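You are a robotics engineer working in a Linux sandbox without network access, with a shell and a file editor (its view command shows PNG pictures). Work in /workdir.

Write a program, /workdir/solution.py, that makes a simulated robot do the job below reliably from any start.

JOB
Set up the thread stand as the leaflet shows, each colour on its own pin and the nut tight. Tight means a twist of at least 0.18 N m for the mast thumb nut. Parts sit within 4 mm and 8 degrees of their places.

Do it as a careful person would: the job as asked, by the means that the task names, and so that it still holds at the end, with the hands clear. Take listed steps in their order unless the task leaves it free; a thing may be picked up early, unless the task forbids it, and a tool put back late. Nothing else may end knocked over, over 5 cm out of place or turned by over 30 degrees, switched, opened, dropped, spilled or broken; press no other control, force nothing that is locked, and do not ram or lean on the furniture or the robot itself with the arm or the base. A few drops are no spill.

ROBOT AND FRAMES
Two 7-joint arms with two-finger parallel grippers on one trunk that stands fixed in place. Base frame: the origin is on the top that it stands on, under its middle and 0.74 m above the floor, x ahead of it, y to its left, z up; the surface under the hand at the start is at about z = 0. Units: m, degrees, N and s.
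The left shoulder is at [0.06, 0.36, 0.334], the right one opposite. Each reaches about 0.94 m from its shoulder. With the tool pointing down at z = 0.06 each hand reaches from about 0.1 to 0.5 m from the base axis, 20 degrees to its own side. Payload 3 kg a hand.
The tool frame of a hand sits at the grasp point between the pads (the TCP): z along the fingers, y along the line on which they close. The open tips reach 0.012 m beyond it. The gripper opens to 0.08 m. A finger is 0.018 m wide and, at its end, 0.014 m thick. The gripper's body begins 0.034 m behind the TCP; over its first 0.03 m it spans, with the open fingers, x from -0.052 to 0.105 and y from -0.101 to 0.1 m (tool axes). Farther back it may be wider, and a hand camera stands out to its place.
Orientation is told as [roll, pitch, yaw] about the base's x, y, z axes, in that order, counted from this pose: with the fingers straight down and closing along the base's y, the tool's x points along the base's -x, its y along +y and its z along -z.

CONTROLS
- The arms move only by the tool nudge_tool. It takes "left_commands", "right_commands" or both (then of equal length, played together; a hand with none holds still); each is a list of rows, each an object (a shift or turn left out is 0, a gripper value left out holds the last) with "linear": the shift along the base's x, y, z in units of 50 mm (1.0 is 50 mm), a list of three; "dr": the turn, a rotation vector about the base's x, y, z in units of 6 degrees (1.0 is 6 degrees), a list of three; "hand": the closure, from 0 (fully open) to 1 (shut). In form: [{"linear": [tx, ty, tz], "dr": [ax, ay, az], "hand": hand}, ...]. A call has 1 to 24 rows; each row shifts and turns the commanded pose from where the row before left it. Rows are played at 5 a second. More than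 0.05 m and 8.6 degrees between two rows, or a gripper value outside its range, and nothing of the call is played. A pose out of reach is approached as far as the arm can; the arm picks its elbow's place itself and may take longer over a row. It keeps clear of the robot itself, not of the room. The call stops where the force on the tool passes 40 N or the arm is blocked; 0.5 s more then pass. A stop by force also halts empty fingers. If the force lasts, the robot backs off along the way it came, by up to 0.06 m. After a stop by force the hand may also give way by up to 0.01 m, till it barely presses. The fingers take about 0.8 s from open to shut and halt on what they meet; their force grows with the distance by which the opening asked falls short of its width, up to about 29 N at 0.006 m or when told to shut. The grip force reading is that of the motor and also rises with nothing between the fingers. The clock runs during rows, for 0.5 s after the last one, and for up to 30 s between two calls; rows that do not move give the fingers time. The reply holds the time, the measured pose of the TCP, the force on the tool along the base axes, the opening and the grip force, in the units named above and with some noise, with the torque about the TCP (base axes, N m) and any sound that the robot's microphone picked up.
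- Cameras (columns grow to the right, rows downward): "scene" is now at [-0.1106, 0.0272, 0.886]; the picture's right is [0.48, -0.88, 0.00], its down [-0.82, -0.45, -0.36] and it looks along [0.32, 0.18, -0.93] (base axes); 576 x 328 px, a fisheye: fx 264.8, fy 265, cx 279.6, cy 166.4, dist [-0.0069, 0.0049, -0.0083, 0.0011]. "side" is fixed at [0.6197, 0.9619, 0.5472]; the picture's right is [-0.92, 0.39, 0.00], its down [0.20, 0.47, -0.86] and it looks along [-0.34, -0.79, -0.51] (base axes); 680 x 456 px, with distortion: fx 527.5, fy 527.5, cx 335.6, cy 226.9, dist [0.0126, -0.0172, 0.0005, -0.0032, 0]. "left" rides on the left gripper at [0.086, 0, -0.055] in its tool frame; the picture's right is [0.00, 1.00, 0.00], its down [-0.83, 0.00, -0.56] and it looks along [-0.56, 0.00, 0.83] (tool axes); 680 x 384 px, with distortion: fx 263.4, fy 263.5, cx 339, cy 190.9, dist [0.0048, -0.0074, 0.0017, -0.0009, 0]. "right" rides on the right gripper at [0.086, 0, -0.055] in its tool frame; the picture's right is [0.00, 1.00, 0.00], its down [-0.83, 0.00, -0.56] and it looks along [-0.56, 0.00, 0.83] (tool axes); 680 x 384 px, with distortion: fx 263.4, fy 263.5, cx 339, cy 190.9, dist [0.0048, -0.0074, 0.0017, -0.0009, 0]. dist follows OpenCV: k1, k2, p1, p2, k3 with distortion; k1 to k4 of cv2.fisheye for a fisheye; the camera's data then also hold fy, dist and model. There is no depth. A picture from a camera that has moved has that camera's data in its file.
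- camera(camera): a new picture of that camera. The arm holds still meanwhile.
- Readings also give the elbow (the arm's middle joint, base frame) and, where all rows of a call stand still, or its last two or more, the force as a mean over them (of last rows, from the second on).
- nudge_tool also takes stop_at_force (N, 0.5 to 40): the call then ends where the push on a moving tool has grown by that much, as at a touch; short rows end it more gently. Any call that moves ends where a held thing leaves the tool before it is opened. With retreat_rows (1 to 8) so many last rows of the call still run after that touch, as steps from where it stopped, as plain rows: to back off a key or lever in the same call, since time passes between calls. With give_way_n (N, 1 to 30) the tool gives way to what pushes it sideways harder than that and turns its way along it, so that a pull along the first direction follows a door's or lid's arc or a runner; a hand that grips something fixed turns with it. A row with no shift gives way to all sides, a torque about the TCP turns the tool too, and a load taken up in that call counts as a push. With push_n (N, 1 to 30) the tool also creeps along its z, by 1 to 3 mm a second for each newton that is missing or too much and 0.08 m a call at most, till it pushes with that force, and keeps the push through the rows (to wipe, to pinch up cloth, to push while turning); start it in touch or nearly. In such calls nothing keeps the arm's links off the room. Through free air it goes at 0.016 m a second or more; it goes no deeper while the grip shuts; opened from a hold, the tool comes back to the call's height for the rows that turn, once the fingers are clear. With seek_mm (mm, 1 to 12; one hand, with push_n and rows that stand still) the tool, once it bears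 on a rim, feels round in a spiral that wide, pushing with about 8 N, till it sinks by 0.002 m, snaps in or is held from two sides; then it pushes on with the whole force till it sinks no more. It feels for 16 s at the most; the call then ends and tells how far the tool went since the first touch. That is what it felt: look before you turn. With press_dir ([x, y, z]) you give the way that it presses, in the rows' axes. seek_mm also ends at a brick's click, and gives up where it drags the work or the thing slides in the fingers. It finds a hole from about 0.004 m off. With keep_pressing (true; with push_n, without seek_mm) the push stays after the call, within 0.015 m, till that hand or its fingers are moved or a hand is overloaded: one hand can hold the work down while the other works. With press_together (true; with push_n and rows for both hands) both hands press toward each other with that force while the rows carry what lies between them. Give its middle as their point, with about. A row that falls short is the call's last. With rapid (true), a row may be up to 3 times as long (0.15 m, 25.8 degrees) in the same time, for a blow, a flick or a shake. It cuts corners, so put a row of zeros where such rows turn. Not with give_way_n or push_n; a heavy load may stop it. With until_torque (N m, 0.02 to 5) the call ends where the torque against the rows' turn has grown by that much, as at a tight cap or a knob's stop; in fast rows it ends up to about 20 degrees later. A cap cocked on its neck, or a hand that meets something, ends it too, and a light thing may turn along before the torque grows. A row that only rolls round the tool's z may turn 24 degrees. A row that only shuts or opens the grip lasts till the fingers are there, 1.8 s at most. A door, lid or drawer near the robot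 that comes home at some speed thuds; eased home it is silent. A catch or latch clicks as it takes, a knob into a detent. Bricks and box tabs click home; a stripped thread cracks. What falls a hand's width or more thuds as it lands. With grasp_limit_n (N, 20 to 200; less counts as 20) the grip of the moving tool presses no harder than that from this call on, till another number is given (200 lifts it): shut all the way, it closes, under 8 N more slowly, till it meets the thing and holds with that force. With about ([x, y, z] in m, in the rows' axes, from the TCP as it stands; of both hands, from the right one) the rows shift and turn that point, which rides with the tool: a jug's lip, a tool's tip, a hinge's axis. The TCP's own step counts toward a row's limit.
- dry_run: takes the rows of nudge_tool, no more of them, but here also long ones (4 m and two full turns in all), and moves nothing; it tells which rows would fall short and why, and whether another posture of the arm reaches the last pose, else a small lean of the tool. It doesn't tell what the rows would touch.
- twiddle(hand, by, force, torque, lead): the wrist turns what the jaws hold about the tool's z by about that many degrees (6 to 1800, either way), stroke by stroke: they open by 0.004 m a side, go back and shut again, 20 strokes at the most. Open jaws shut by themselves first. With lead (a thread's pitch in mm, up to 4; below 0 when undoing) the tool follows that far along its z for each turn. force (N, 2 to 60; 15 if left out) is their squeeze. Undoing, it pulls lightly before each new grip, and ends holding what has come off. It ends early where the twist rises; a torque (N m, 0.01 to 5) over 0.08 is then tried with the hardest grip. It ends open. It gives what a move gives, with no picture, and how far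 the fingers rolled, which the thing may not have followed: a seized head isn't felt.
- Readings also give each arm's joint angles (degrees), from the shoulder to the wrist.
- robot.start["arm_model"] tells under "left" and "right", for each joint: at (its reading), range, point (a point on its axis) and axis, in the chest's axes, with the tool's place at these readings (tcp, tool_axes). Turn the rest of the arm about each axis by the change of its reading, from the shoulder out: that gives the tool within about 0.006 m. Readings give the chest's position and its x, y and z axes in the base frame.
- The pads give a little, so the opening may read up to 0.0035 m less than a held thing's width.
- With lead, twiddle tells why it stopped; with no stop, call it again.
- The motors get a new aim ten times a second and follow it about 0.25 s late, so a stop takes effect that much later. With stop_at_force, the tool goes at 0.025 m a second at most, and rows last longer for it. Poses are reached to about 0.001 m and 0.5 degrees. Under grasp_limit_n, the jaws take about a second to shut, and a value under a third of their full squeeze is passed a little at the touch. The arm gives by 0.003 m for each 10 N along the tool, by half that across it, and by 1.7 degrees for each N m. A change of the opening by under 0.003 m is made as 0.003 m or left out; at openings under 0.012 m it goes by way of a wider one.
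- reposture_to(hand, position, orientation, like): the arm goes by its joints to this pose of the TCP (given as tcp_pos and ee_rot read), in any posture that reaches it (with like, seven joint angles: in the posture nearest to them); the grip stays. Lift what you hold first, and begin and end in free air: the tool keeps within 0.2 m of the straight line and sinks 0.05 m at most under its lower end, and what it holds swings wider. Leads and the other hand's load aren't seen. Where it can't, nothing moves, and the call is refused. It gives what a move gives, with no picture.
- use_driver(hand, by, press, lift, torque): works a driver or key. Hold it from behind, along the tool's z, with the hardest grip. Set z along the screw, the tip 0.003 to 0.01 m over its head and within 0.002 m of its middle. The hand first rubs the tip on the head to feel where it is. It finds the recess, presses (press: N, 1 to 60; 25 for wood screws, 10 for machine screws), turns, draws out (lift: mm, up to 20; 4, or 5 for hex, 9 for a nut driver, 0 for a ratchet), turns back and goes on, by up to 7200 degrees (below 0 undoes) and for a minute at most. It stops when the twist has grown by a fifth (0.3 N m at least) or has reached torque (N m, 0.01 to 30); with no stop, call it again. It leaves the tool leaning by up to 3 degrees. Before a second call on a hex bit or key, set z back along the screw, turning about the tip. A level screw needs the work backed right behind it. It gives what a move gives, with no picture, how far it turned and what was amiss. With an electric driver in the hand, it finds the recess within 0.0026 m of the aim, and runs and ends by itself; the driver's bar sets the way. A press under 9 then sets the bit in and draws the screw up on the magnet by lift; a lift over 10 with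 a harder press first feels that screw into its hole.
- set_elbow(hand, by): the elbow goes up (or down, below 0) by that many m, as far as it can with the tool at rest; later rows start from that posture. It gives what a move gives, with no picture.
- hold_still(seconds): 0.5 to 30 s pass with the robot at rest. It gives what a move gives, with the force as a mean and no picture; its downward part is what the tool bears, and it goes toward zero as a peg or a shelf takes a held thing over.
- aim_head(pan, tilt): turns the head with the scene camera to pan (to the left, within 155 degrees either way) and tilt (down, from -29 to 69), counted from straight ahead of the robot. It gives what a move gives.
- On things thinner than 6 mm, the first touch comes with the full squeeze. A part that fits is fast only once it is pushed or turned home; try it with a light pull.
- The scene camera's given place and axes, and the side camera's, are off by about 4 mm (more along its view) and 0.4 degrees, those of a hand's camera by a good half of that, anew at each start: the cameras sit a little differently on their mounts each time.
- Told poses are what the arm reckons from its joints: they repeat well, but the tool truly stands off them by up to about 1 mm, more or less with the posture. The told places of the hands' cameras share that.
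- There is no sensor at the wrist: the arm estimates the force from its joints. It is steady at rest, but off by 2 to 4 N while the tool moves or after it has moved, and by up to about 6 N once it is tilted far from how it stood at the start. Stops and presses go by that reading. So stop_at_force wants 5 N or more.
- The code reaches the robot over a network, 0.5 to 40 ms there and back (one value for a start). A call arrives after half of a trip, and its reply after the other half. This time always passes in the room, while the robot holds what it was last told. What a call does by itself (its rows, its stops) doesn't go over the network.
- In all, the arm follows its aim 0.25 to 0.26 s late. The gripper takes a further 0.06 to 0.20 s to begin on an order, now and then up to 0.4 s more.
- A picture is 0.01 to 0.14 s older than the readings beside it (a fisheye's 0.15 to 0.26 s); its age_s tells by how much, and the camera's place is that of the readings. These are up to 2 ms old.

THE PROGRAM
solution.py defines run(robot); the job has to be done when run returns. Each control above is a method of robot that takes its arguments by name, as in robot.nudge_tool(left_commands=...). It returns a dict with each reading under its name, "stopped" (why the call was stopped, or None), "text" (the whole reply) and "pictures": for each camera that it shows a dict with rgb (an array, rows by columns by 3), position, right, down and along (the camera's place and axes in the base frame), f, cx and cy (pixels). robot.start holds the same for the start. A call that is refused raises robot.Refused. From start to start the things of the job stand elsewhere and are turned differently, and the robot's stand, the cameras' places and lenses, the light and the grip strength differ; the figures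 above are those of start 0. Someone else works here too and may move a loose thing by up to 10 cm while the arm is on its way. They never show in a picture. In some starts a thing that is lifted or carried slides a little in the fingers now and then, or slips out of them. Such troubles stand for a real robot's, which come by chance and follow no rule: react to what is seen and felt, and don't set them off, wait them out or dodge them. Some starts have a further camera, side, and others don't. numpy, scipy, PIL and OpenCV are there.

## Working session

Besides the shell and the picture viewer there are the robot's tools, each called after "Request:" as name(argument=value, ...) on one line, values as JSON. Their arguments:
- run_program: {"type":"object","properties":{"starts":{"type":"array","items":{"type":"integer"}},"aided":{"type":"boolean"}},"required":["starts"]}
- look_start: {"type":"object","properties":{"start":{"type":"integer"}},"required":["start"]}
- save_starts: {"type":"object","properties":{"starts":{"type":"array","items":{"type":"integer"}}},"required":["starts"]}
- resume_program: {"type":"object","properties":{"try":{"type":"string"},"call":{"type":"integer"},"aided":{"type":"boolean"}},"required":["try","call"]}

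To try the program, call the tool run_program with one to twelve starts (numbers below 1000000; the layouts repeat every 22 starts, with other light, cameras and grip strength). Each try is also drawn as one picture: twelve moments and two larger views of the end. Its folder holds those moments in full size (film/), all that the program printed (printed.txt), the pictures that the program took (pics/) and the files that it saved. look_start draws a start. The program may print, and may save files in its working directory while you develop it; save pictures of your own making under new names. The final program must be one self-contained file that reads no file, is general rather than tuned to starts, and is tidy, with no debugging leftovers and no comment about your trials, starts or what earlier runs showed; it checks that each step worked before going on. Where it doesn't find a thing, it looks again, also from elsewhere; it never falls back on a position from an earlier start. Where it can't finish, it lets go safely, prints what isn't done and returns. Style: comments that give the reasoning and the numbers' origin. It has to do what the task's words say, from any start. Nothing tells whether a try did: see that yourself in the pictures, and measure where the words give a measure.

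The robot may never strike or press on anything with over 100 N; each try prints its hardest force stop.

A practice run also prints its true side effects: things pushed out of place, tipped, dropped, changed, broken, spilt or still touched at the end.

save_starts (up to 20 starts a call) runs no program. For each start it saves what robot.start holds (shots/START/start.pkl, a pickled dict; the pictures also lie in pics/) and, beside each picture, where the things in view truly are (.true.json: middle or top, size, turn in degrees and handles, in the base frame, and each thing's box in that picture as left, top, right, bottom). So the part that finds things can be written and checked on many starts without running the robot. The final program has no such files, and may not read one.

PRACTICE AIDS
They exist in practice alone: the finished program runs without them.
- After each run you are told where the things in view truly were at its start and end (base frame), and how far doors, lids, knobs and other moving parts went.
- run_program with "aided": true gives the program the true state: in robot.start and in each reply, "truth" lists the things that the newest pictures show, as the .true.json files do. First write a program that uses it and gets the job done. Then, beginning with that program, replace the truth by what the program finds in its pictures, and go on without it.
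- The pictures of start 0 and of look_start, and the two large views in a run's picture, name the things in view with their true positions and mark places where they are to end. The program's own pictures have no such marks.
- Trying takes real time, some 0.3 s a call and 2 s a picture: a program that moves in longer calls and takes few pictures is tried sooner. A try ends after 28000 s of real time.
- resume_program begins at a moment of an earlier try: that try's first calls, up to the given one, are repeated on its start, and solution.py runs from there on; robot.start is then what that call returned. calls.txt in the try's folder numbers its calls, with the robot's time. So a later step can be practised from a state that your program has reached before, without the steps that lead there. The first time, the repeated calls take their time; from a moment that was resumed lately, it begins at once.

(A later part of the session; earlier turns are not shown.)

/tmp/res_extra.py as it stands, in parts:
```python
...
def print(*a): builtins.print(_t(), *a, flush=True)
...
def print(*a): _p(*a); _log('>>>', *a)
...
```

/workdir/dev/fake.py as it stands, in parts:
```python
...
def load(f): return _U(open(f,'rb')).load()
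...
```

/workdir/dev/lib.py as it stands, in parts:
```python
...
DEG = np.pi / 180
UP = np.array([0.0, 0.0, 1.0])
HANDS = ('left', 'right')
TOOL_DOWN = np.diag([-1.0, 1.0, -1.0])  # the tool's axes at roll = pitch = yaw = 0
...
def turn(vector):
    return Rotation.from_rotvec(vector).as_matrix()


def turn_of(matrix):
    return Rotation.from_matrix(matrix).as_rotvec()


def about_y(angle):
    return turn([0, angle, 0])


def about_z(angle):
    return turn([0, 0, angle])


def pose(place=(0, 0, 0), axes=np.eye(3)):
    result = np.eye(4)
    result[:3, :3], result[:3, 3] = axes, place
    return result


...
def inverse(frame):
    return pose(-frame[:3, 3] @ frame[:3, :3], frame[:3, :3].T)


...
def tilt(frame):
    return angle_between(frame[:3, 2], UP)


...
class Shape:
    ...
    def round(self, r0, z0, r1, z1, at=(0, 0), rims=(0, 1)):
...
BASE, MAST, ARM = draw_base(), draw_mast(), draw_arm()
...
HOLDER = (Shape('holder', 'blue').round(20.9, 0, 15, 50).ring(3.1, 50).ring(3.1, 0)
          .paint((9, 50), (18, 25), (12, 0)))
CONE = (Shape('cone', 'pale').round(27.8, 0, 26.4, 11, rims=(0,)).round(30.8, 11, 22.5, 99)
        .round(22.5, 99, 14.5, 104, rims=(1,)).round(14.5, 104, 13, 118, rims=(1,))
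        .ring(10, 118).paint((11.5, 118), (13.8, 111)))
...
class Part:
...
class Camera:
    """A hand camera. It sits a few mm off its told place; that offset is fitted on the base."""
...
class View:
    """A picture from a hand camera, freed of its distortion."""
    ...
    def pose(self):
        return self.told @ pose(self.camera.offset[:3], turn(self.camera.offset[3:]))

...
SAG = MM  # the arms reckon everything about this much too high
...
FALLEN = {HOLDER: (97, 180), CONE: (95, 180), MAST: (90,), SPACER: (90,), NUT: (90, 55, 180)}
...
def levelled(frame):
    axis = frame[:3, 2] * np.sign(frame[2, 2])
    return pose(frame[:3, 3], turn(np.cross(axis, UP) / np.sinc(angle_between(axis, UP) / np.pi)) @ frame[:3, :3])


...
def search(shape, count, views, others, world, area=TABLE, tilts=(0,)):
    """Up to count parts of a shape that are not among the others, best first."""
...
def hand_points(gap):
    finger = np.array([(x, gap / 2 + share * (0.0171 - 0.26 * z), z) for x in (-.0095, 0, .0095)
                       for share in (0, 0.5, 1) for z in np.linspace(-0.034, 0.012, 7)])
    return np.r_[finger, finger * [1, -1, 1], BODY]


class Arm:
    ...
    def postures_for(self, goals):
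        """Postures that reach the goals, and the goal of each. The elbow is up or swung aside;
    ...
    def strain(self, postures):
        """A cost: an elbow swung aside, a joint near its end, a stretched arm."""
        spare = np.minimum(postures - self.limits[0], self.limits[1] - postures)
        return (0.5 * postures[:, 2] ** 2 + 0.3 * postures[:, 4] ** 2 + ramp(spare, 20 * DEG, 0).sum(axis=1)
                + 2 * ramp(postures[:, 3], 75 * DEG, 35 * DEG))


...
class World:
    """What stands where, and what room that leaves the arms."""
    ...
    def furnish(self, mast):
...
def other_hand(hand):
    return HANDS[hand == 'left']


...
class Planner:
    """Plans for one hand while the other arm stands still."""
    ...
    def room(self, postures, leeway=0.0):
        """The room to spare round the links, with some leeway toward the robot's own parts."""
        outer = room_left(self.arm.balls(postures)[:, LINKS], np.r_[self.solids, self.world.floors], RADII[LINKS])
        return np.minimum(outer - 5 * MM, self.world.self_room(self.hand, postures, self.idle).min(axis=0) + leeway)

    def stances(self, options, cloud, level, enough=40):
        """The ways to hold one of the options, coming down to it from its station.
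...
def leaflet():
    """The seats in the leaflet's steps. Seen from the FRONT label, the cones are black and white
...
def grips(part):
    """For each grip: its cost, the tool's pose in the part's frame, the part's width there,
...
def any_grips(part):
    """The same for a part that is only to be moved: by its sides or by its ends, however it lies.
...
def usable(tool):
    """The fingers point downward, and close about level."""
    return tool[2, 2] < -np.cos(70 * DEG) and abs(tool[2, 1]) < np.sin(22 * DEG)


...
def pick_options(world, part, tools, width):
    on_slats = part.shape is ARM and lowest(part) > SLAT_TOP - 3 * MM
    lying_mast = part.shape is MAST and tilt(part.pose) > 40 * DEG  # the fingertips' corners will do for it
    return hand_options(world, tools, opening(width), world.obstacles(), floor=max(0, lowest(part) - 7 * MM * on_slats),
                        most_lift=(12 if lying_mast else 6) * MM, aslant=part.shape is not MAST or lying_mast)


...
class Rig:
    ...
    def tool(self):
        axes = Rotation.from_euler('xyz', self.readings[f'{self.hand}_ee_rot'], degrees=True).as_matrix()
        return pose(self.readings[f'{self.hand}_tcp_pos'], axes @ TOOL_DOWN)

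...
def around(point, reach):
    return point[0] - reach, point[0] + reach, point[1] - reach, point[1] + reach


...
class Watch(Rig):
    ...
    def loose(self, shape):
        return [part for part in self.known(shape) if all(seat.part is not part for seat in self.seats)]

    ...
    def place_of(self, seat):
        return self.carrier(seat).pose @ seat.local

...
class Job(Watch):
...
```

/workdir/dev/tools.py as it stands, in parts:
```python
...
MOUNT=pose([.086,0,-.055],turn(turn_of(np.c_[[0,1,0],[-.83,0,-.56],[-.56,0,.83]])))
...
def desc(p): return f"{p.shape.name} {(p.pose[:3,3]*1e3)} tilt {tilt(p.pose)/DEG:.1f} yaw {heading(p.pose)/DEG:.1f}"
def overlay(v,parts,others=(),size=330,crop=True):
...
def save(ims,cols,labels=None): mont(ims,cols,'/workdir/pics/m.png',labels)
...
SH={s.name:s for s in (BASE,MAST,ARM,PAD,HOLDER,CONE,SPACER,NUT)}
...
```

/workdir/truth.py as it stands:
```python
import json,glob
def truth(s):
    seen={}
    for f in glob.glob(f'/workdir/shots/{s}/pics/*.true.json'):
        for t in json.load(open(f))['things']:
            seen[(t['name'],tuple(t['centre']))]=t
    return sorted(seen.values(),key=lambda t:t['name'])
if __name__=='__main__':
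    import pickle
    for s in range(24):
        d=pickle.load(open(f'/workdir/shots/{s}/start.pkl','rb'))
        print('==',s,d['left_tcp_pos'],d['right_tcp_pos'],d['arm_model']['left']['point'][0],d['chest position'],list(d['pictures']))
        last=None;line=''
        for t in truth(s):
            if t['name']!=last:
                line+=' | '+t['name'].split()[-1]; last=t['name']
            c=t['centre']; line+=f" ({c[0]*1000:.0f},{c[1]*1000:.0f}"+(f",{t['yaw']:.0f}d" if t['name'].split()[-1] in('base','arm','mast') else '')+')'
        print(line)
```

View /tmp/m.png

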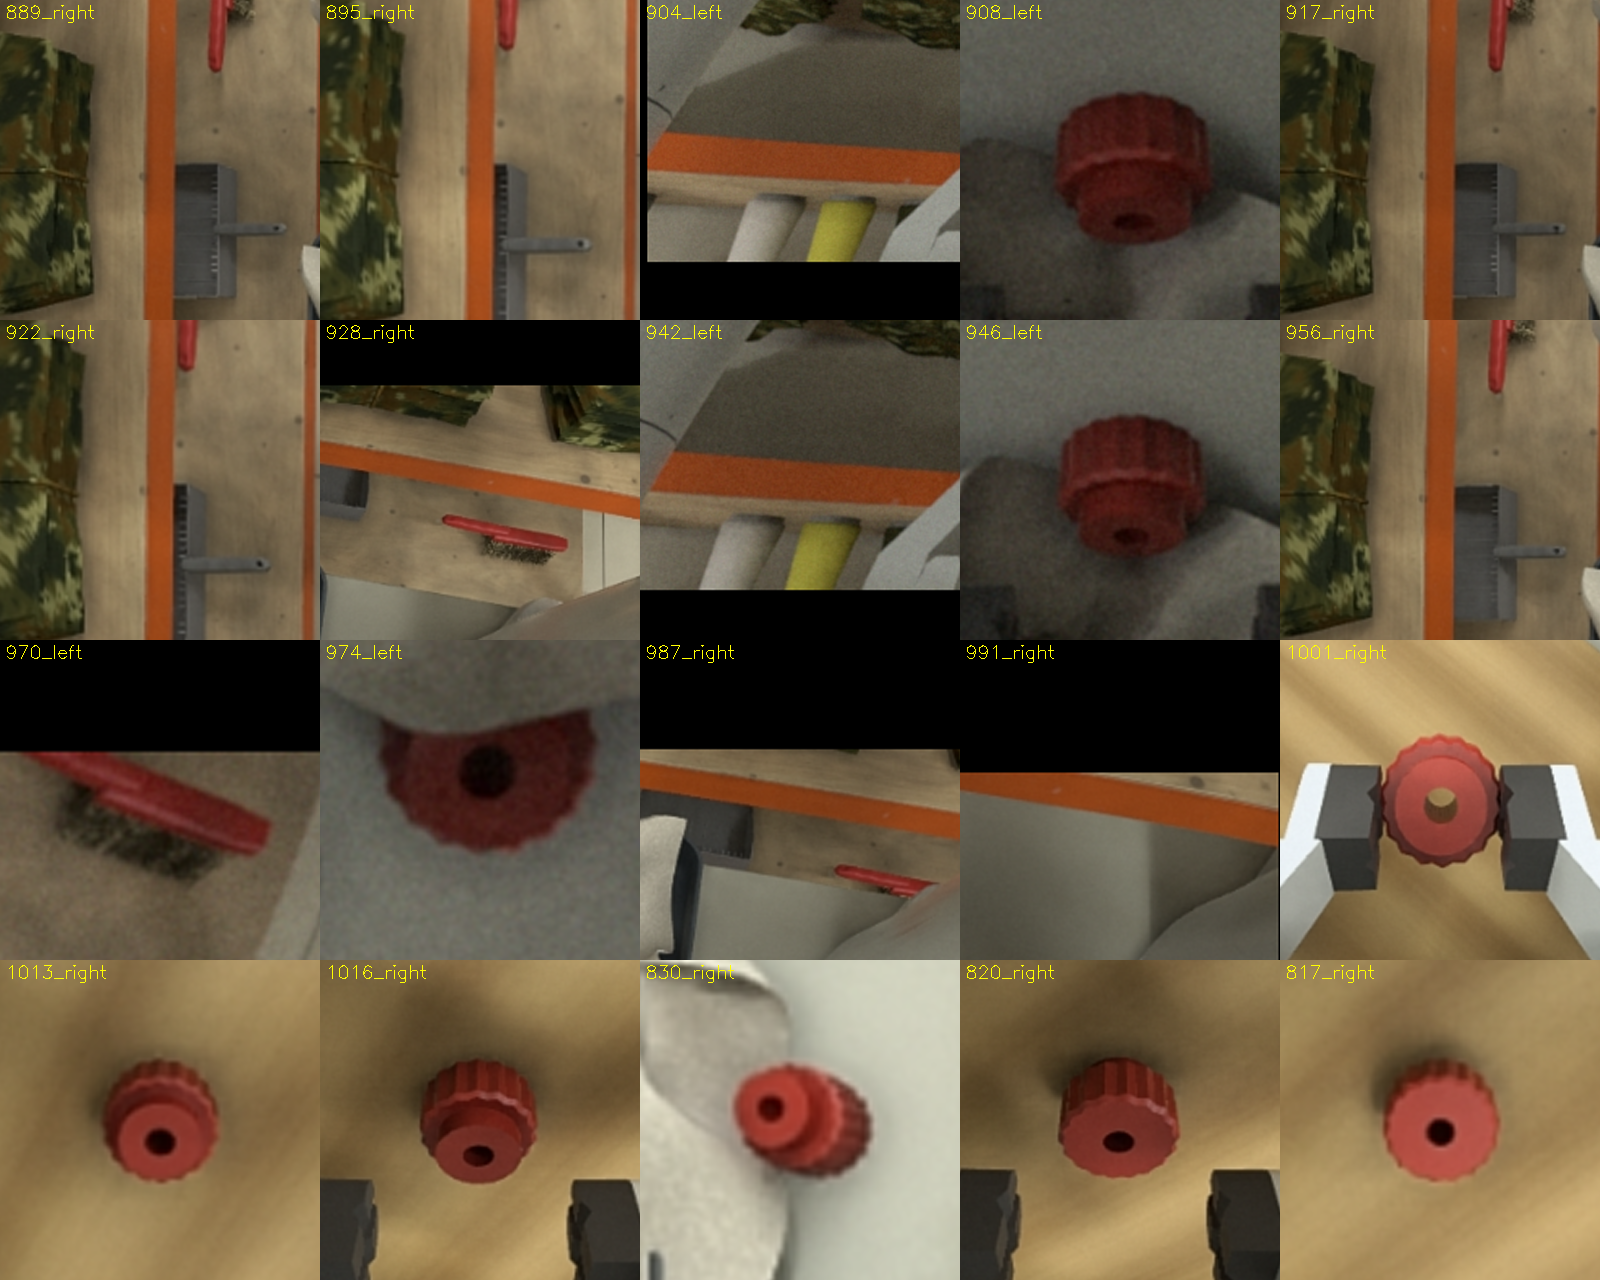

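```bash
cd /workdir/dev; cat offl.py; echo ----; cat fake.py | head -90; echo ----; cat src/5_arm.py; nproc
```

```text
from tools import *
def offline(name,n):
    r=Run(name)
    j=job_at(r,n);j.hand='left';j.tried=Counter()
    j.parked={}
    for h in HANDS:
        side=1 if h=='left' else -1
        arm=j.world.arms[h]
        q,_=arm.postures_for(pose([.46,side*.64,.28],TOOL_DOWN)[None])
        j.parked[h]=q[np.argmin(arm.strain(q))]
    j.posture=lambda hand:j.parked[hand]
    return r,j
def postures(r):
    f=open(r.dir+'/postures.pkl','rb');P_=[]
    try:
        while True: P_.append(pickle.load(f))
    except EOFError: pass
    return P_

eul=lambda T:Rotation.from_matrix(T[:3,:3]@TOOL_DOWN).as_euler('xyz',degrees=True).round()
def show(j,pl):
    if not pl: return None
    P=Planner(j.world,pl.hand,j.parked[other_hand(pl.hand)],pl.part);st=P.stances(pl.takes,hand_points(.069)[::5],0)
    out=[pl.hand,desc(pl.part),round(pl.cost,1),pl.seat.name if pl.seat else np.array(pl.goals[0])[:3,3]*1e3,'brush',j.world.brush]
    for s in st[:3]:
        k=pl.takes[s[1]];q,_=P.arm.solve(s[2][None],k.tool,rounds=12)
        out+=['\n    ',eul(k.tool),k.slant,k.tool[:3,3]*1e3,np.degrees(q[0]).round(),(j.world.self_room(pl.hand,q,P.idle)[:,0]*1e3).round()]
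    return ' '.join(map(str,out))
def repark(j):
    for h in HANDS:
        side=1 if h=='left' else -1
        tools=[pose([x,side*y,z],TOOL_DOWN) for x,y in BERTHS for z in (.28,.32)];cloud=hand_points(.08)
        free=np.flatnonzero(room_left(carry(np.array(tools),cloud),np.r_[j.world.obstacles(),LOOSE[None]])>ROOMY)
        o=[Option(.4*k,tools[i],UP) for k,i in enumerate(free)]
        st=Planner(j.world,h,j.parked[other_hand(h)]).stances(o,cloud,0);j.parked[h]=st[0][2]
        print('park',h,o[st[0][1]].tool[:3,3]*1e3,np.degrees(st[0][2]).round())
----
"""Kinematic stand-in for the robot + perfect perception: tests planning only."""
from tools import *
import lib
from truth import truth
SH={s.name:s for s in (BASE,MAST,ARM,PAD,HOLDER,CONE,SPACER,NUT)}
class _P(pickle.Pickler):
    def persistent_id(s,o): return o.name if isinstance(o,Shape) and o.name in SH else None
class _U(pickle.Unpickler):
    def persistent_load(s,i): return SH[i]
    def find_class(s,m,n): return super().find_class('fake' if m=='__main__' else m,n)
def dump(o,f): _P(open(f,'wb')).dump(o)
def load(f): return _U(open(f,'rb')).load()
class Fake:
    class Refused(Exception): pass
    def __init__(s,n):
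        s.start=pickle.load(open(f'/workdir/shots/{n}/start.pkl','rb'));s.w=World(s.start);s.r=dict(s.start);s.log=[]
        s.q={h:np.radians(s.r[h+'_joint angles'])*s.w.arms[h].signs for h in HANDS};s.nsw=0;s.calls=0
    def tool(s,h): return pose(s.r[h+'_tcp_pos'],Rotation.from_euler('xyz',s.r[h+'_ee_rot'],degrees=True).as_matrix()@TOOL_DOWN)
    def put(s,h,T):
        s.r=dict(s.r);s.r['stopped']=None;s.r[h+'_tcp_pos']=T[:3,3];s.r[h+'_ee_rot']=Rotation.from_matrix(T[:3,:3]@TOOL_DOWN).as_euler('xyz',degrees=True)
        s.r[h+'_joint angles']=np.degrees(s.q[h]*s.w.arms[h].signs);s.calls+=1;return s.r
    def nudge_tool(s,**k):
        h='left' if 'left_commands' in k else 'right';T=s.tool(h);rows=k[h+'_commands'];assert len(rows)<=24
        for r in rows:
            d=np.array(r.get('linear',[0,0,0]))*.05;w=np.array(r.get('dr',[0,0,0]))*6*DEG
            assert np.linalg.norm(d)<=.05 and (np.linalg.norm(w)<8.6*DEG or 'push_n' in k),r
            T=pose(T[:3,3]+d,turn(w)@T[:3,:3]);q,ok=s.w.arms[h].solve(s.q[h][None],T,rounds=4);s.q[h]=q[0]
            if not ok[0] and np.linalg.norm(s.w.arms[h].tools(q)[0][:3,3]-T[:3,3])>.002: print('   !! unreachable',h,T[:3,3]*1e3,np.degrees(q[0]))
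            if 'hand' in r: s.r=dict(s.r);s.r[h+'_finger_gap']=.08*(1-r['hand']) if r['hand']<1 else s.width
        if 'push_n' in k: T=shifted(T,-UP*.004)
        return s.put(h,T)
    def hold_still(s,seconds): return s.r
    def twiddle(s,**k): return dict(s.r,stopped='rose to the torque')
    def dry_run(s,**k): return {'text':'ok'}
    def reposture_to(s,hand,position,orientation,like):
        s.q[hand]=np.radians(like)*s.w.arms[hand].signs;s.nsw+=1;return s.put(hand,s.w.arms[hand].tools(s.q[hand][None])[0])
class FJ(Job):
    def __init__(s,n):
        super().__init__(Fake(n));s.n=n;s.lay=[Part(SH[a],p) for a,p in pickle.load(open(f'/tmp/lay{n%22}.pkl','rb')) if a!='mast']
        m=[t for t in truth(n%22) if 'mast' in t['name']][0];s.lay.append(Part(MAST,pose([*m['centre'][:2],.008],about_z(m['yaw']*DEG))))
        for p in s.lay:
            p.score=1
            if tilt(p.pose)<14*DEG: p.pose=levelled(p.pose)
        s.line=''
    def look(s):
        class V: tool=s.tool;camera=s.cameras[s.hand];screens=np.zeros((0,18,4))
        return V()
    def find(s,shape,views,area=None):
        if not s.known(shape): s.world.parts+=[p for p in s.lay if p.shape is shape]
        for p in s.known(shape): p.pose=shifted(p.pose,-UP*min(0,room_left(carry(p.pose[None],p.shape.bulk),s.world.floors)[0]))
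    def calibrate(s,a,v): [(s.use(h),s.views_round(s.known(BASE)[0].middle,a)) for h in (s.hand,other_hand(s.hand))]
    def find_mast(s,v):
        m=s.lay[-1];s.use('right');s.views_round(m.middle,.28);s.world.parts.append(m);s.world.furnish(m)
    def watch(s,v): pass
    def track(s,a,b): pass
    def look_at_load(s): return s.look()
    def sits(s,a,b): return True
    def choose(s,seats):
        try: return super().choose(seats)
        except Mishap as e:
            for p,seat in s.pairs(seats):
                print('   NOWAY',desc(p),'rel mast',(p.pose[:2,3]-s.world.rest.pose[:2,3])*1e3)
                pickle.dump((s.world,s.parked,p,seat),open(f'/tmp/noway{s.n}{p.shape.name[:3]}.pkl','wb'))
                p.pose=pose([*s.free_spots(p)[0]]);return super().choose(seats)
    def take(s,plan):
        s.robot.width=plan.width;t=time.process_time();n=s.robot.nsw
        super().take(plan)
        s.line+=f" {plan.part.shape.name[:3]}{'' if plan.seat else '*'}{plan.hand[0].upper()}{plan.cost:.1f}"+(f"/{(180-tilt(s.hold)/DEG):.0f}" if tilt(s.hold)<177*DEG else '')
lib.settle=lambda *a,**k:(1,1);lib.support=lambda *a,**k:(1,1)
import builtins
lib.print=lambda t:None if t.endswith('is on.') else builtins.print('  ',t)
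if __name__=='__main__':
  for n in map(int,sys.argv[1:]):
    t=time.process_time();j=FJ(n)
    try: j.do();j.park()
    except (Mishap,Unfinished) as e: print('  FAIL',e)
    print(n,j.line,'| swings',j.robot.nsw,'calls',j.robot.calls,f'{time.process_time()-t:.0f}s',flush=True)
----
# ---------------------------------------------------------------------- arms

# Balls that wrap the links: (joint that carries it, x, y, z from the shoulder, radius), with all
# joints at 0 and so the arm straight up. They follow the arm's published outline.
LINK_BALLS = np.array([
    (0, 0, 0, -.17, .06), (0, 0, -.02, -.09, .06), (0, 0, -.07, 0, .06), (1, 0, .07, 0, .06),
    (1, 0, 0, 0, .06), (1, 0, .025, .08, .06), (1, 0, 0, .15, .06), (2, 0, 0, .21, .058),
    (2, .035, .015, .265, .06), (2, .0825, .055, .316, .058), (3, .0825, -.055, .316, .058),
    (3, .0825, 0, .316, .058), (3, .035, -.015, .37, .06), (3, 0, 0, .42, .058),
    (4, 0, 0, .47, .058), (4, 0, .045, .52, .052), (4, 0, .08, .58, .04), (4, 0, .085, .64, .042),
    (4, 0, .075, .70, .056), (5, 0, .01, .70, .055), (5, -.045, 0, .70, .052),
    (5, -.088, 0, .665, .05), (5, -.088, 0, .715, .05)])
# The same for the flange and, roughly, the hand: (x, y, z, radius) in the tool's frame.
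HAND_BALLS = np.array([
    (0, 0, -.135, .047), (0, .06, -.125, .034), (0, -.066, -.067, .04), (0, -.022, -.067, .04),
    (0, .022, -.067, .04), (0, .066, -.067, .04), (.086, 0, -.062, .022), (.055, 0, -.08, .015),
    (-.03, 0, -.065, .028), (0, -.045, -.01, .022), (0, .045, -.01, .022)])
RADII = np.r_[LINK_BALLS[:, 4], HAND_BALLS[:, 3]]
TRUNK, MOVING, WRIST, WRIST_CENTRE = slice(0, 8), slice(2, None), slice(17, None), 19  # of these balls
LINKS = slice(7, len(LINK_BALLS) + 2)  # the hand itself is checked by the finer model below


def shell(low, high, spacing):
    """Points on a box: close together on the side of the fingers, wider apart on the others."""
    def grid(gap):
        lines = [np.linspace(a, b, int(np.ceil((b - a) / gap)) + 1) for a, b in zip(low, high)]
        return np.stack(np.meshgrid(*lines), axis=-1).reshape(-1, 3)

    fine, coarse = grid(spacing), grid(1.5 * spacing)
    walls = (coarse[:, :2] == low[:2]).any(axis=1) | (coarse[:, :2] == high[:2]).any(axis=1)
    return np.r_[fine[fine[:, 2] == high[2]], coarse[walls & (coarse[:, 2] < high[2])]]


# The palm, its hub, the rear block, the camera's strut and the camera, as felt against a pin, plus
# 2 mm. The points are too close for a pin to pass between.
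BODY = np.r_[shell((-.022, -.102, -.095), (.022, .102, -.034), .007),
             shell((-.032, -.035, -.11), (.032, .035, -.05), .009),
             shell((-.054, -.022, -.095), (-.034, .022, -.043), .009),
             shell((.034, -.012, -.095), (.074, .012, -.068), .009),
             shell((.074, -.02, -.09), (.106, .02, -.053), .009)]


def hand_points(gap):
    finger = np.array([(x, gap / 2 + share * (0.0171 - 0.26 * z), z) for x in (-.0095, 0, .0095)
                       for share in (0, 0.5, 1) for z in np.linspace(-0.034, 0.012, 7)])
    return np.r_[finger, finger * [1, -1, 1], BODY]


class Arm:
    """The kinematics of an arm. Postures are arrays (n, 7), with the same signs for both arms."""

    def __init__(self, model, chest):
        points, axes = carry(chest, np.array(model['point'])), unit(np.array(model['axis'])) @ chest[:3, :3].T
        self.set_axes(points, axes)
        links = self.links(-np.radians([model['at']]))[0]
        axes = np.einsum('jab,jb->ja', links[:, :3, :3], axes)
        self.signs = np.where(axes[:, 2] < -0.9, -1, 1)  # one arm counts its rolling joints the other way
        self.set_axes(carry(links, points[:, None])[:, 0], axes * self.signs[:, None])
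        self.limits = np.sort(np.radians(model['range']) * self.signs[:, None], axis=1).T
        tool = pose(model['tcp'], turn(turn_of(np.array(model['tool_axes']).T)))
        self.tool = links[-1] @ chest @ tool
        self.shoulder = np.r_[self.points[0, :2], self.points[1, 2]]
        self.carriers = np.r_[LINK_BALLS[:, 0], np.full(len(HAND_BALLS), 6)].astype(int)
        self.centres = np.r_[LINK_BALLS[:, 1:4] + self.shoulder, carry(self.tool, HAND_BALLS[:, :3])]

    def set_axes(self, points, axes):
        self.points, self.axes = points, axes
        self.screws = np.zeros((7, 4, 4))
        self.screws[:, :3, :3] = np.cross(np.eye(3), axes[:, None])
        self.screws[:, :3, 3] = np.cross(points, axes)

    def links(self, postures):
        angles = postures[..., None, None]
        links = np.eye(4) + np.sin(angles) * self.screws + (1 - np.cos(angles)) * (self.screws @ self.screws)
        for joint in range(1, 7):
            links[:, joint] = links[:, joint - 1] @ links[:, joint]
        return links

    def tools(self, postures):
        return self.links(postures)[:, -1] @ self.tool

    def balls(self, postures):
        return carry(self.links(postures)[:, self.carriers], self.centres[:, None])[:, :, 0]

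    def solve(self, postures, goals, rounds=2, damping=1e-5, to_spare=3 * DEG):
        """Move to the goals by the least joint motion, as the robot's own controller does.

        Returns the postures and whether each got there with an angle to spare at every joint.
        """
        for left in range(rounds, -1, -1):
            links = self.links(postures)
            tools = links[:, -1] @ self.tool
            sine = np.cross(tools[:, :3, :3], goals[..., :3, :3], axis=-2).sum(axis=2) / 2
            cosine = ((tools[:, :3, :3] * goals[..., :3, :3]).sum(axis=(1, 2)) - 1) / 2
            size = np.linalg.norm(sine, axis=1) + 1e-12
            error = np.c_[goals[..., :3, 3] - tools[:, :3, 3], sine * (np.arctan2(size, cosine) / size)[:, None]]
            if left == 0:
                spare = np.minimum(postures - self.limits[0], self.limits[1] - postures).min(axis=1)
                return postures, (np.linalg.norm(error, axis=1) < 2 * MM) & (spare >= to_spare)
            axes = np.einsum('njab,jb->nja', links[..., :3, :3], self.axes)
            levers = tools[:, None, :3, 3] - carry(links, self.points[:, None])[:, :, 0]
            effect = np.concatenate([np.cross(axes, levers), axes], axis=2)
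            step = (effect @ np.linalg.solve(effect.swapaxes(1, 2) @ effect + damping * np.eye(6), error[..., None]))[..., 0]
            step /= np.maximum(1, abs(step).max(axis=1, keepdims=True) / 0.5)
            postures = np.clip(postures + step, *self.limits)

    def postures_for(self, goals):
        """Postures that reach the goals, and the goal of each. The elbow is up or swung aside;
        for fingers that point back at the arm's own foot, the wrist may have to turn over."""
        wrists = goals[:, :3, 3] - 0.2 * goals[:, :3, 2] - self.shoulder
        bearing, far = np.arctan2(wrists[:, 1], wrists[:, 0]), np.hypot(wrists[:, 0], wrists[:, 1])
        seeds = []
        for swing, twist, bend in np.radians([(0, 0, 60), (-35, 0, 60), (35, 0, 60), (-70, 0, 60), (70, 0, 60),
                                              (-25, -145, -20), (25, 145, -20)]):
            seed = np.tile([0, 0, 0, 0, twist, bend, 0], (len(goals), 1))
            seed[:, 0], seed[:, 1], seed[:, 2], seed[:, 3] = bearing - swing, 2 * far - 0.7, swing, 3.3 - 2.4 * far
            seed = np.clip(seed, *self.limits)
            swung = self.tools(seed)[:, :3, :3].swapaxes(1, 2) @ goals[:, :3, :3]
            roll = np.arctan2(swung[:, 1, 0] - swung[:, 0, 1], swung[:, 0, 0] + swung[:, 1, 1])
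            middle = self.limits[:, 6].mean()
            seed[:, 6] = (roll - middle + np.pi) % (2 * np.pi) - np.pi + middle
            seeds.append(np.clip(seed, *self.limits))
        which = np.tile(np.arange(len(goals)), len(seeds))
        postures, reached = self.solve(np.concatenate(seeds), goals[which], rounds=16, damping=1e-3)
        return postures[reached], which[reached]

    def strain(self, postures):
        """A cost: an elbow swung aside, a joint near its end, a stretched arm."""
        spare = np.minimum(postures - self.limits[0], self.limits[1] - postures)
        return (0.5 * postures[:, 2] ** 2 + 0.3 * postures[:, 4] ** 2 + ramp(spare, 20 * DEG, 0).sum(axis=1)
                + 2 * ramp(postures[:, 3], 75 * DEG, 35 * DEG))


2
```

```bash
cd /workdir; for s in 232 235; do echo == $s; grep -n hold_still runs/044_start$s/calls.txt; ls runs/044_start$s/pics | grep png | sort -n | tail -32 | tr '\n' ' '; echo; done; cd runs; grep -h -A60 "slipped" 03[0-9]_*/log.txt 04*_*/log.txt | grep "slipped\|PLAN\|no way\|not found" | cut -c1-150 | awk '/slipped/{print; n=0; next} n<1{print "      " $0; n++}' | sed 's/\[[^]]*p[0-9]*\]//' | head -120
```

```text
== 232
297:297 557.3 s hold_still
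316:316 595.2 s hold_still
236_left.png 241_left.png 247_left.png 258_right.png 261_right.png 271_right.png 275_right.png 282_right.png 288_right.png 291_right.png 301_right.png 305_right.png 312_right.png 317_right.png 320_right.png 329_right.png 333_right.png 341_right.png 348_right.png 351_right.png 366_right.png 372_right.png 376_right.png 381_right.png 390_right.png 393_right.png 398_right.png 404_right.png 408_right.png 415_right.png 421_right.png 425_right.png 
== 235
366:366 671.3 s hold_still
485:485 895.5 s hold_still
414_right.png 418_right.png 421_right.png 432_left.png 434_left.png 442_left.png 446_left.png 453_left.png 458_left.png 460_left.png 470_left.png 475_left.png 482_left.png 488_left.png 490_left.png 502_left.png 506_left.png 513_left.png 527_right.png 529_right.png 546_left.png 549_left.png 554_left.png 559_left.png 565_left.png 568_left.png 574_left.png 579_left.png 582_left.png 588_left.png 594_left.png 597_left.png 
 >>> Once more: the pad has slipped out of the fingers.
       PLAN right pad [339.1 -10.8   9.9] tilt 0.0 yaw 0.0 s0.86 -> pad for black cost 2.9
 >>> Once more: the cone has slipped out of the fingers.
       >>> A picture is left out: the left arm finds no way there
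 >>> Once more: the cone has slipped out of the fingers.
       >>> A picture is left out: the left arm finds no way there
 >>> Once more: the cone has slipped out of the fingers.
       >>> A picture is left out: the left arm finds no way there
 >>> Once more: the nut has slipped out of the fingers.
       PLAN right nut [ 452.9 -336.8   21. ] tilt 89.2 yaw -118.9 s0.77 -> STAGE cost 8.3
 >>> Once more: the holder has slipped out of the fingers.
       PLAN right holder [ 397.4 -114.2    8.9] tilt 0.1 yaw -0.1 s0.92 -> holder for black cost 1.7
 >>> Once more: the cone has slipped out of the fingers.
       >>> A picture is left out: the left arm finds no way there
 >>> Once more: the cone has slipped out of the fingers.
       PLAN left cone [437.9 294.2   8.5] tilt 0.1 yaw 0.3 s0.79 -> white cone cost 4.3
 >>> Once more: the holder has slipped out of the fingers.
       PLAN right holder [364.9 -70.    9.2] tilt 0.0 yaw -0.1 s0.89 -> holder for white cost 1.7
 >>> Once more: the cone has slipped out of the fingers.
       PLAN left cone [413.4  90.2   8.8] tilt 0.1 yaw 0.2 s0.79 -> khaki cone cost 3.9
 >>> Once more: the pad has slipped out of the fingers.
       PLAN right pad [ 337.1 -172.    32.4] tilt 40.3 yaw -138.7 s0.85 -> pad for black cost 3.5
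 >>> Once more: the holder has slipped out of the fingers.
       PLAN right holder [ 388.2 -418.4    8.1] tilt 0.0 yaw 0.0 s0.80 -> holder for green cost 3.0
 >>> It may have fallen into place: the pad has slipped out of the fingers.
       PLAN right pad [ 184.  -384.     8.1] tilt 0.0 yaw 0.1 s0.81 -> pad for khaki cost 11.2
 >>> Once more: the cone has slipped out of the fingers.
       PLAN left cone [281.2 145.4  40.5] tilt 94.7 yaw 158.0 s0.79 -> black cone cost 4.4
 >>> Once more: the cone has slipped out of the fingers.
       PLAN left cone [378.7 104.    9.4] tilt 0.0 yaw 0.0 s0.91 -> green cone cost 4.0
 >>> Elsewhere: the mast has slipped out of the fingers.
 >>> Once more: the spacer has slipped out of the fingers.
       PLAN right spacer [ 340.9 -297.8    8.3] tilt 0.0 yaw -0.0 s0.95 -> spacer cost 3.9
 >>> Once more: the nut has slipped out of the fingers.
       PLAN right nut [ 369.9 -277.2    8.1] tilt 0.0 yaw -0.0 s0.84 -> nut cost 2.8
 >>> Once more: the pad has slipped out of the fingers.
       PLAN right pad [343.2 -93.8   9.1] tilt 0.0 yaw 0.0 s0.78 -> pad for white cost 2.9
 >>> Once more: the cone has slipped out of the fingers.
       PLAN left cone [270.2 444.7   9.4] tilt 0.1 yaw 0.1 s0.78 -> khaki cone cost 6.9
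 >>> Once more: the nut has slipped out of the fingers.
       PLAN right nut [379.4 -36.8   8. ] tilt 0.0 yaw 0.1 s0.72 -> nut cost 2.2
 >>> Once more: the nut has slipped out of the fingers.
       PLAN left nut [ 332.6 -270.6    8. ] tilt 0.0 yaw 0.1 s0.93 -> nut cost 4.7
 >>> Once more: the holder has slipped out of the fingers.
       PLAN right holder [ 492.8 -143.2    8. ] tilt 0.0 yaw -0.0 s0.80 -> holder for green cost 1.8
 >>> Once more: the guide arm has slipped out of the fingers.
       PLAN left guide arm [419.7 247.5   8.8] tilt 0.0 yaw 151.4 s0.80 -> lower guide arm cost 4.2
 >>> Once more: the guide arm has slipped out of the fingers.
       PLAN left guide arm [418.8 245.5   8.8] tilt 0.0 yaw 150.5 s0.79 -> lower guide arm cost 4.8
 >>> Once more: the guide arm has slipped out of the fingers.
       PLAN left guide arm [435.5 -85.   90.3] tilt 61.6 yaw 1.3 s0.59 -> lower guide arm cost 4.6
 >>> Once more: the cone has slipped out of the fingers.
       PLAN left cone [169.9  12.4   1. ] tilt 0.1 yaw -0.1 s0.86 -> black cone cost 4.4
 >>> Once more: the holder has slipped out of the fingers.
       PLAN right holder [496.5 -46.4   8.9] tilt 0.1 yaw -0.0 s0.85 -> holder for white cost 2.0
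 >>> Once more: the cone has slipped out of the fingers.
       PLAN right cone [130.8 192.    0.8] tilt 0.1 yaw 0.0 s0.94 -> black cone cost 8.0
 >>> Once more: the cone has slipped out of the fingers.
       PLAN right cone [129.9 192.7   1.1] tilt 0.1 yaw 0.1 s0.94 -> black cone cost 8.4
 >>> Once more: the mast has slipped out of the fingers.
       >>> Once more: no way is found to take a mast.
 >>> Once more: the mast has slipped out of the fingers.
       PLAN right mast [329.6 -86.6  15.1] tilt 89.9 yaw -73.8 s0.68 -> mast cost 9.3
 >>> Once more: the guide arm has slipped out of the fingers.
       PLAN left guide arm [320.8 521.1  14.9] tilt 0.0 yaw 176.3 s0.80 -> lower guide arm cost 4.4
 >>> Once more: the pad has slipped out of the fingers.
       PLAN left pad [264.8 -43.4  12.1] tilt 21.3 yaw -2.1 s0.69 -> pad for white cost 3.4
 >>> Once more: the guide arm has slipped out of the fingers.
       PLAN right guide arm [316.2 305.4   9.6] tilt 0.1 yaw 153.8 s0.92 -> upper guide arm cost 9.4
 >>> Once more: the holder has slipped out of the fingers.
       PLAN right holder [ 404.2 -197.6    9.1] tilt 0.0 yaw 0.0 s0.99 -> holder for black cost 2.1
 >>> It may have fallen into place: the pad has slipped out of the fingers.
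       PLAN right pad [ 153.6 -244.7    0.5] tilt 0.0 yaw 0.1 s0.91 -> pad for khaki cost 8.3
```

```bash
cd /workdir/dev; ls /tmp/lay*.pkl | wc -l; cat > drop.py <<'EOF'
"""Offline states for recovery planning: stage(layout, shape) = job just before the last part of that shape goes on."""
from offl import *
import json
from truth import truth
def stage(n,shape,base=None):
    st=pickle.load(open(f'/workdir/shots/{n%22}/start.pkl','rb'))
    j=Job.__new__(Job);j.world=World(st);j.steps=leaflet();j.seats=[a for b in j.steps for a in b];j.tried=Counter();j.load=None;j.hand='left'
    j.cameras={h:Camera() for h in HANDS}
    j.world.parts=[Part(SH[a],p) for a,p in pickle.load(open(f'/tmp/lay{n%22}.pkl','rb')) if a!='mast']
    m=[t for t in truth(n%22) if 'mast' in t['name']][0];mast=Part(MAST,pose([*m['centre'][:2],.009],about_z(m['yaw']*DEG+np.pi/2)))
    j.world.parts.append(mast);j.world.furnish(mast)
    for p in j.world.parts:
        p.score=1
        if tilt(p.pose)<14*DEG: p.pose=levelled(p.pose)
    j.parked={}
    for h in HANDS:
        side=1 if h=='left' else -1;arm=j.world.arms[h]
        q,_=arm.postures_for(pose([.46,side*.64,.28],TOOL_DOWN)[None]);j.parked[h]=q[np.argmin(arm.strain(q))]
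    j.posture=lambda hand:j.parked[hand]
    last=[s for s in j.seats if s.shape is shape][0 if shape is ARM else -1]
    for s in j.seats[:j.seats.index(last)]:
        s.part=j.loose(s.shape)[0];s.part.pose=j.place_of(s)
    return j,j.loose(shape)[0],last
def lay(part,x,y,level,tl,yaw):
    axes=about_z(yaw*DEG)@about_y(tl*DEG)
    part.pose=pose([*(np.array([x,y])-(axes@UP)[:2]*part.shape.height/2),level+SAG-(part.shape.bulk@axes[2]).min()],axes)
def pview(run,name,cam=None,gap=.08):
    d=glob.glob(f'/workdir/runs/{run}*')[0]+'/pics/'+name;p=json.load(open(d+'.json'));p['rgb']=cv2.imread(d+'.png')[...,::-1].copy()
    told=pose(p['position'],turn(turn_of(np.c_[p['right'],p['down'],p['along']])))
    return View(p,cam or Camera(),told@inverse(MOUNT),gap)
EOF
cat > /tmp/a.py <<'EOF'
from drop import *
for run,shape,names,spot in (('044_start232',HOLDER,['415_right','421_right','425_right','404_right','408_right'],(.70,-.273)),('044_start235',CONE,['588_left','594_left','597_left'],(.52,.365))):
    j,p,seat=stage(int(run[-3:]),shape);cam=Camera()
    vs=[pview(run,n,cam) for n in names];j.world.parts.remove(p)
    f=search(shape,1,vs,j.world.parts+j.world.screens,j.world,around(spot,.1),FALLEN[shape]);print([(desc(q),q.middle*1e3,q.score) for q in f])
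    save([overlay(v,f,crop=False) for v in vs[:3]],2);import shutil;shutil.copy('/workdir/pics/m.png',f'/tmp/{run}.png')
EOF
export OMP_NUM_THREADS=1; PYTHONPATH=$PYTHONPATH:. python3 /tmp/a.py; python3 -c "
import cv2,numpy as np
cv2.imwrite('/tmp/m.png',np.vstack([cv2.imread('/tmp/044_start232.png'),cv2.imread('/tmp/044_start235.png')]))"
```

```text
22
[('holder [ 690.3 -273.5   24.7] tilt 98.8 yaw 179.9', array([ 715.1, -273.5,   20.9]), np.float64(0.8265572798097309))]
[('cone [516.3 424.7  31.1] tilt 96.4 yaw 95.7', array([519.9, 366.2,  24.5]), np.float64(0.6369775122798847))]
```

View /tmp/m.png

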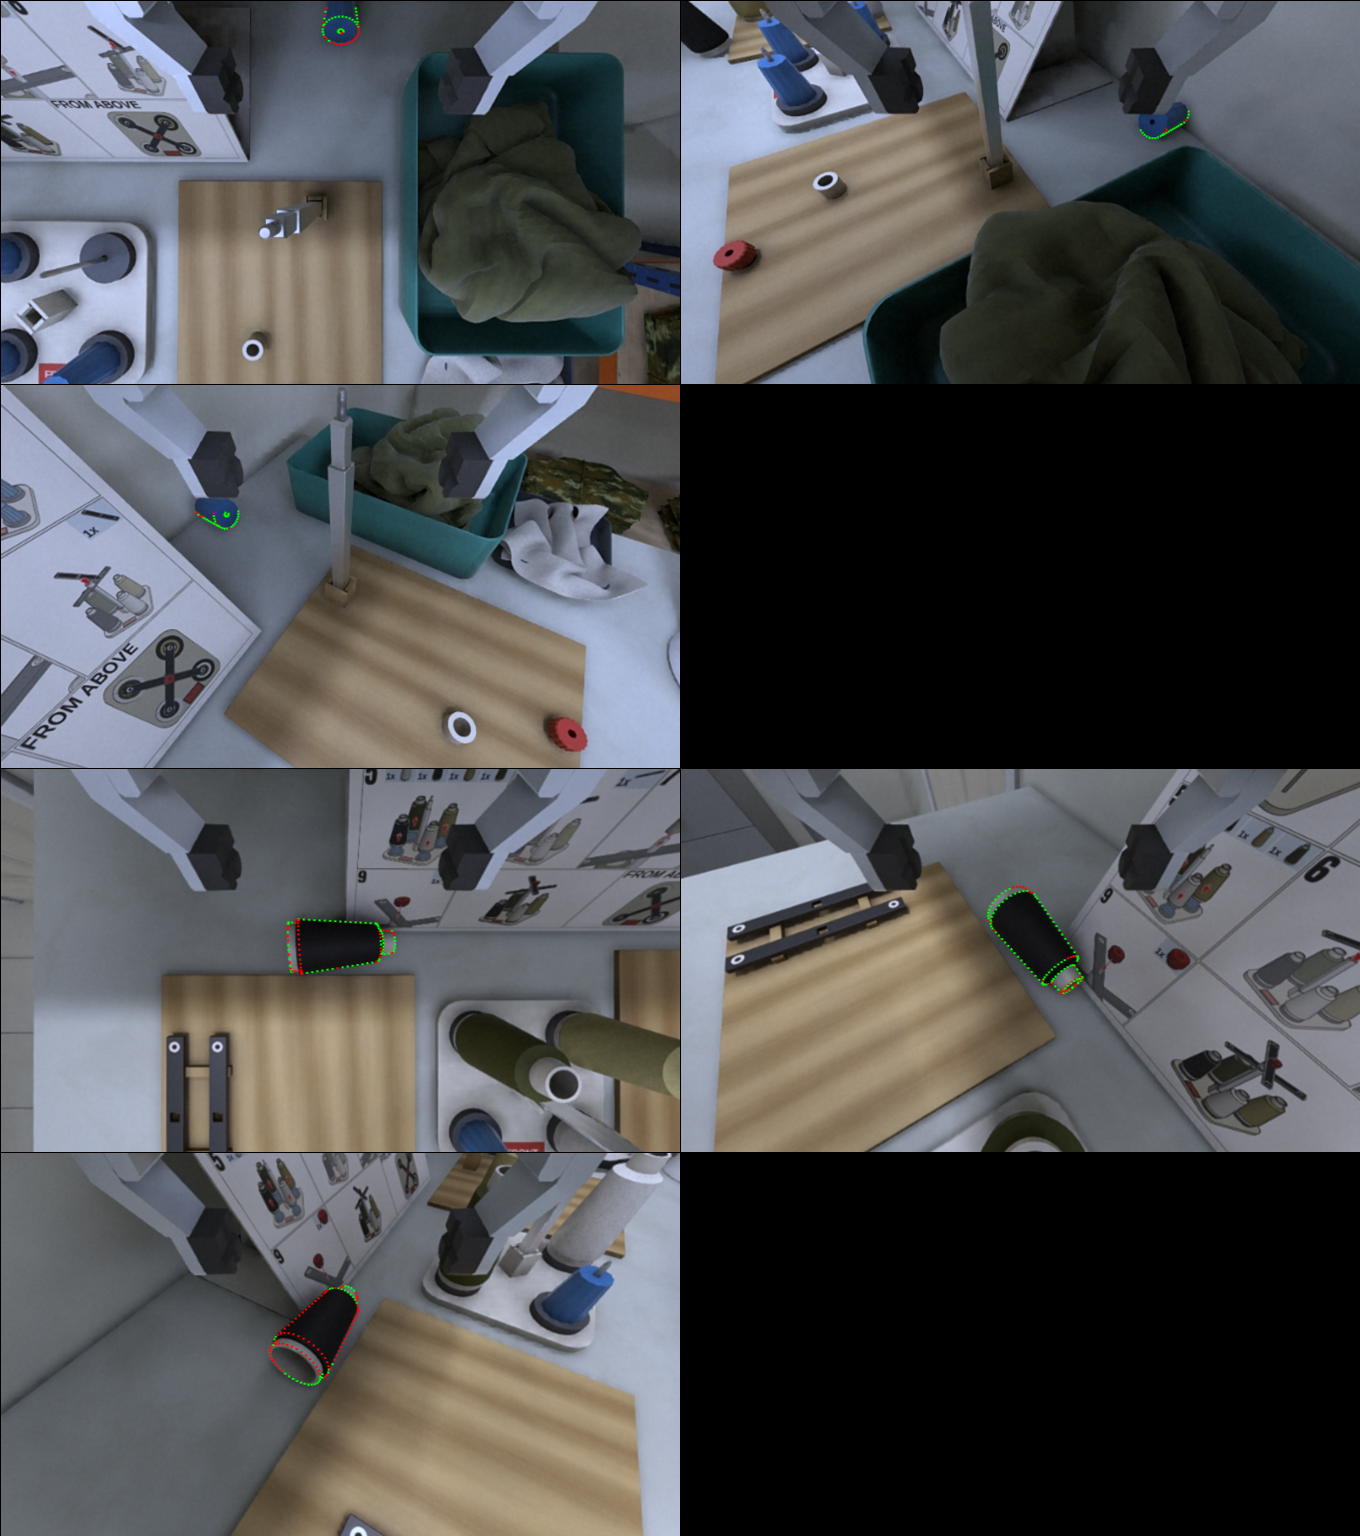

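```bash
cd /workdir/dev; cat > /tmp/a.py <<'EOF'
from drop import *
def why(j,p):
    for name,holds in (('grips',grips(p)),('any',any_grips(p))):
        tools=[t for h in holds for t in h[3] if usable(t)]
        takes=[(h,o) for h in holds for o in pick_options(j.world,p,h[3],h[2])]
        print(name,len(holds),'usable',len(tools),'hand room',len(takes))
        for hand in HANDS:
            P_=Planner(j.world,hand,j.parked[other_hand(hand)],p);os=[o for _,o in takes]
            if os:
                q,w=P_.arm.postures_for(np.array([o.tool for o in os]))
                print('  ',hand,'IK',len(q),'room ok',(P_.room(q)>0).sum() if len(q) else 0,'best',(P_.room(q).max()*1e3).round() if len(q) else '', 'stances',len(P_.stances(os,hand_points(.08)[::5],0)))
        for h,o in takes[:6]: print('     ',eul(o.tool),o.tool[:3,3]*1e3,o.slant,round(o.cost,1))
j,p,seat=stage(232,HOLDER);lay(p,.715,-.2735,0,97,0);print(desc(p));why(j,p)
j,p,seat=stage(235,CONE);lay(p,.520,.366,0,95,-84.3);print(desc(p));why(j,p)
EOF
export OMP_NUM_THREADS=1; PYTHONPATH=$PYTHONPATH:. python3 /tmp/a.py
```

```text
holder [ 690.2 -273.5   22. ] tilt 97.0 yaw 180.0
grips 21 usable 70 hand room 0
any 396 usable 396 hand room 0
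cone [514.2 424.5  32.6] tilt 95.0 yaw 95.7
grips 63 usable 228 hand room 0
any 66 usable 66 hand room 0
```

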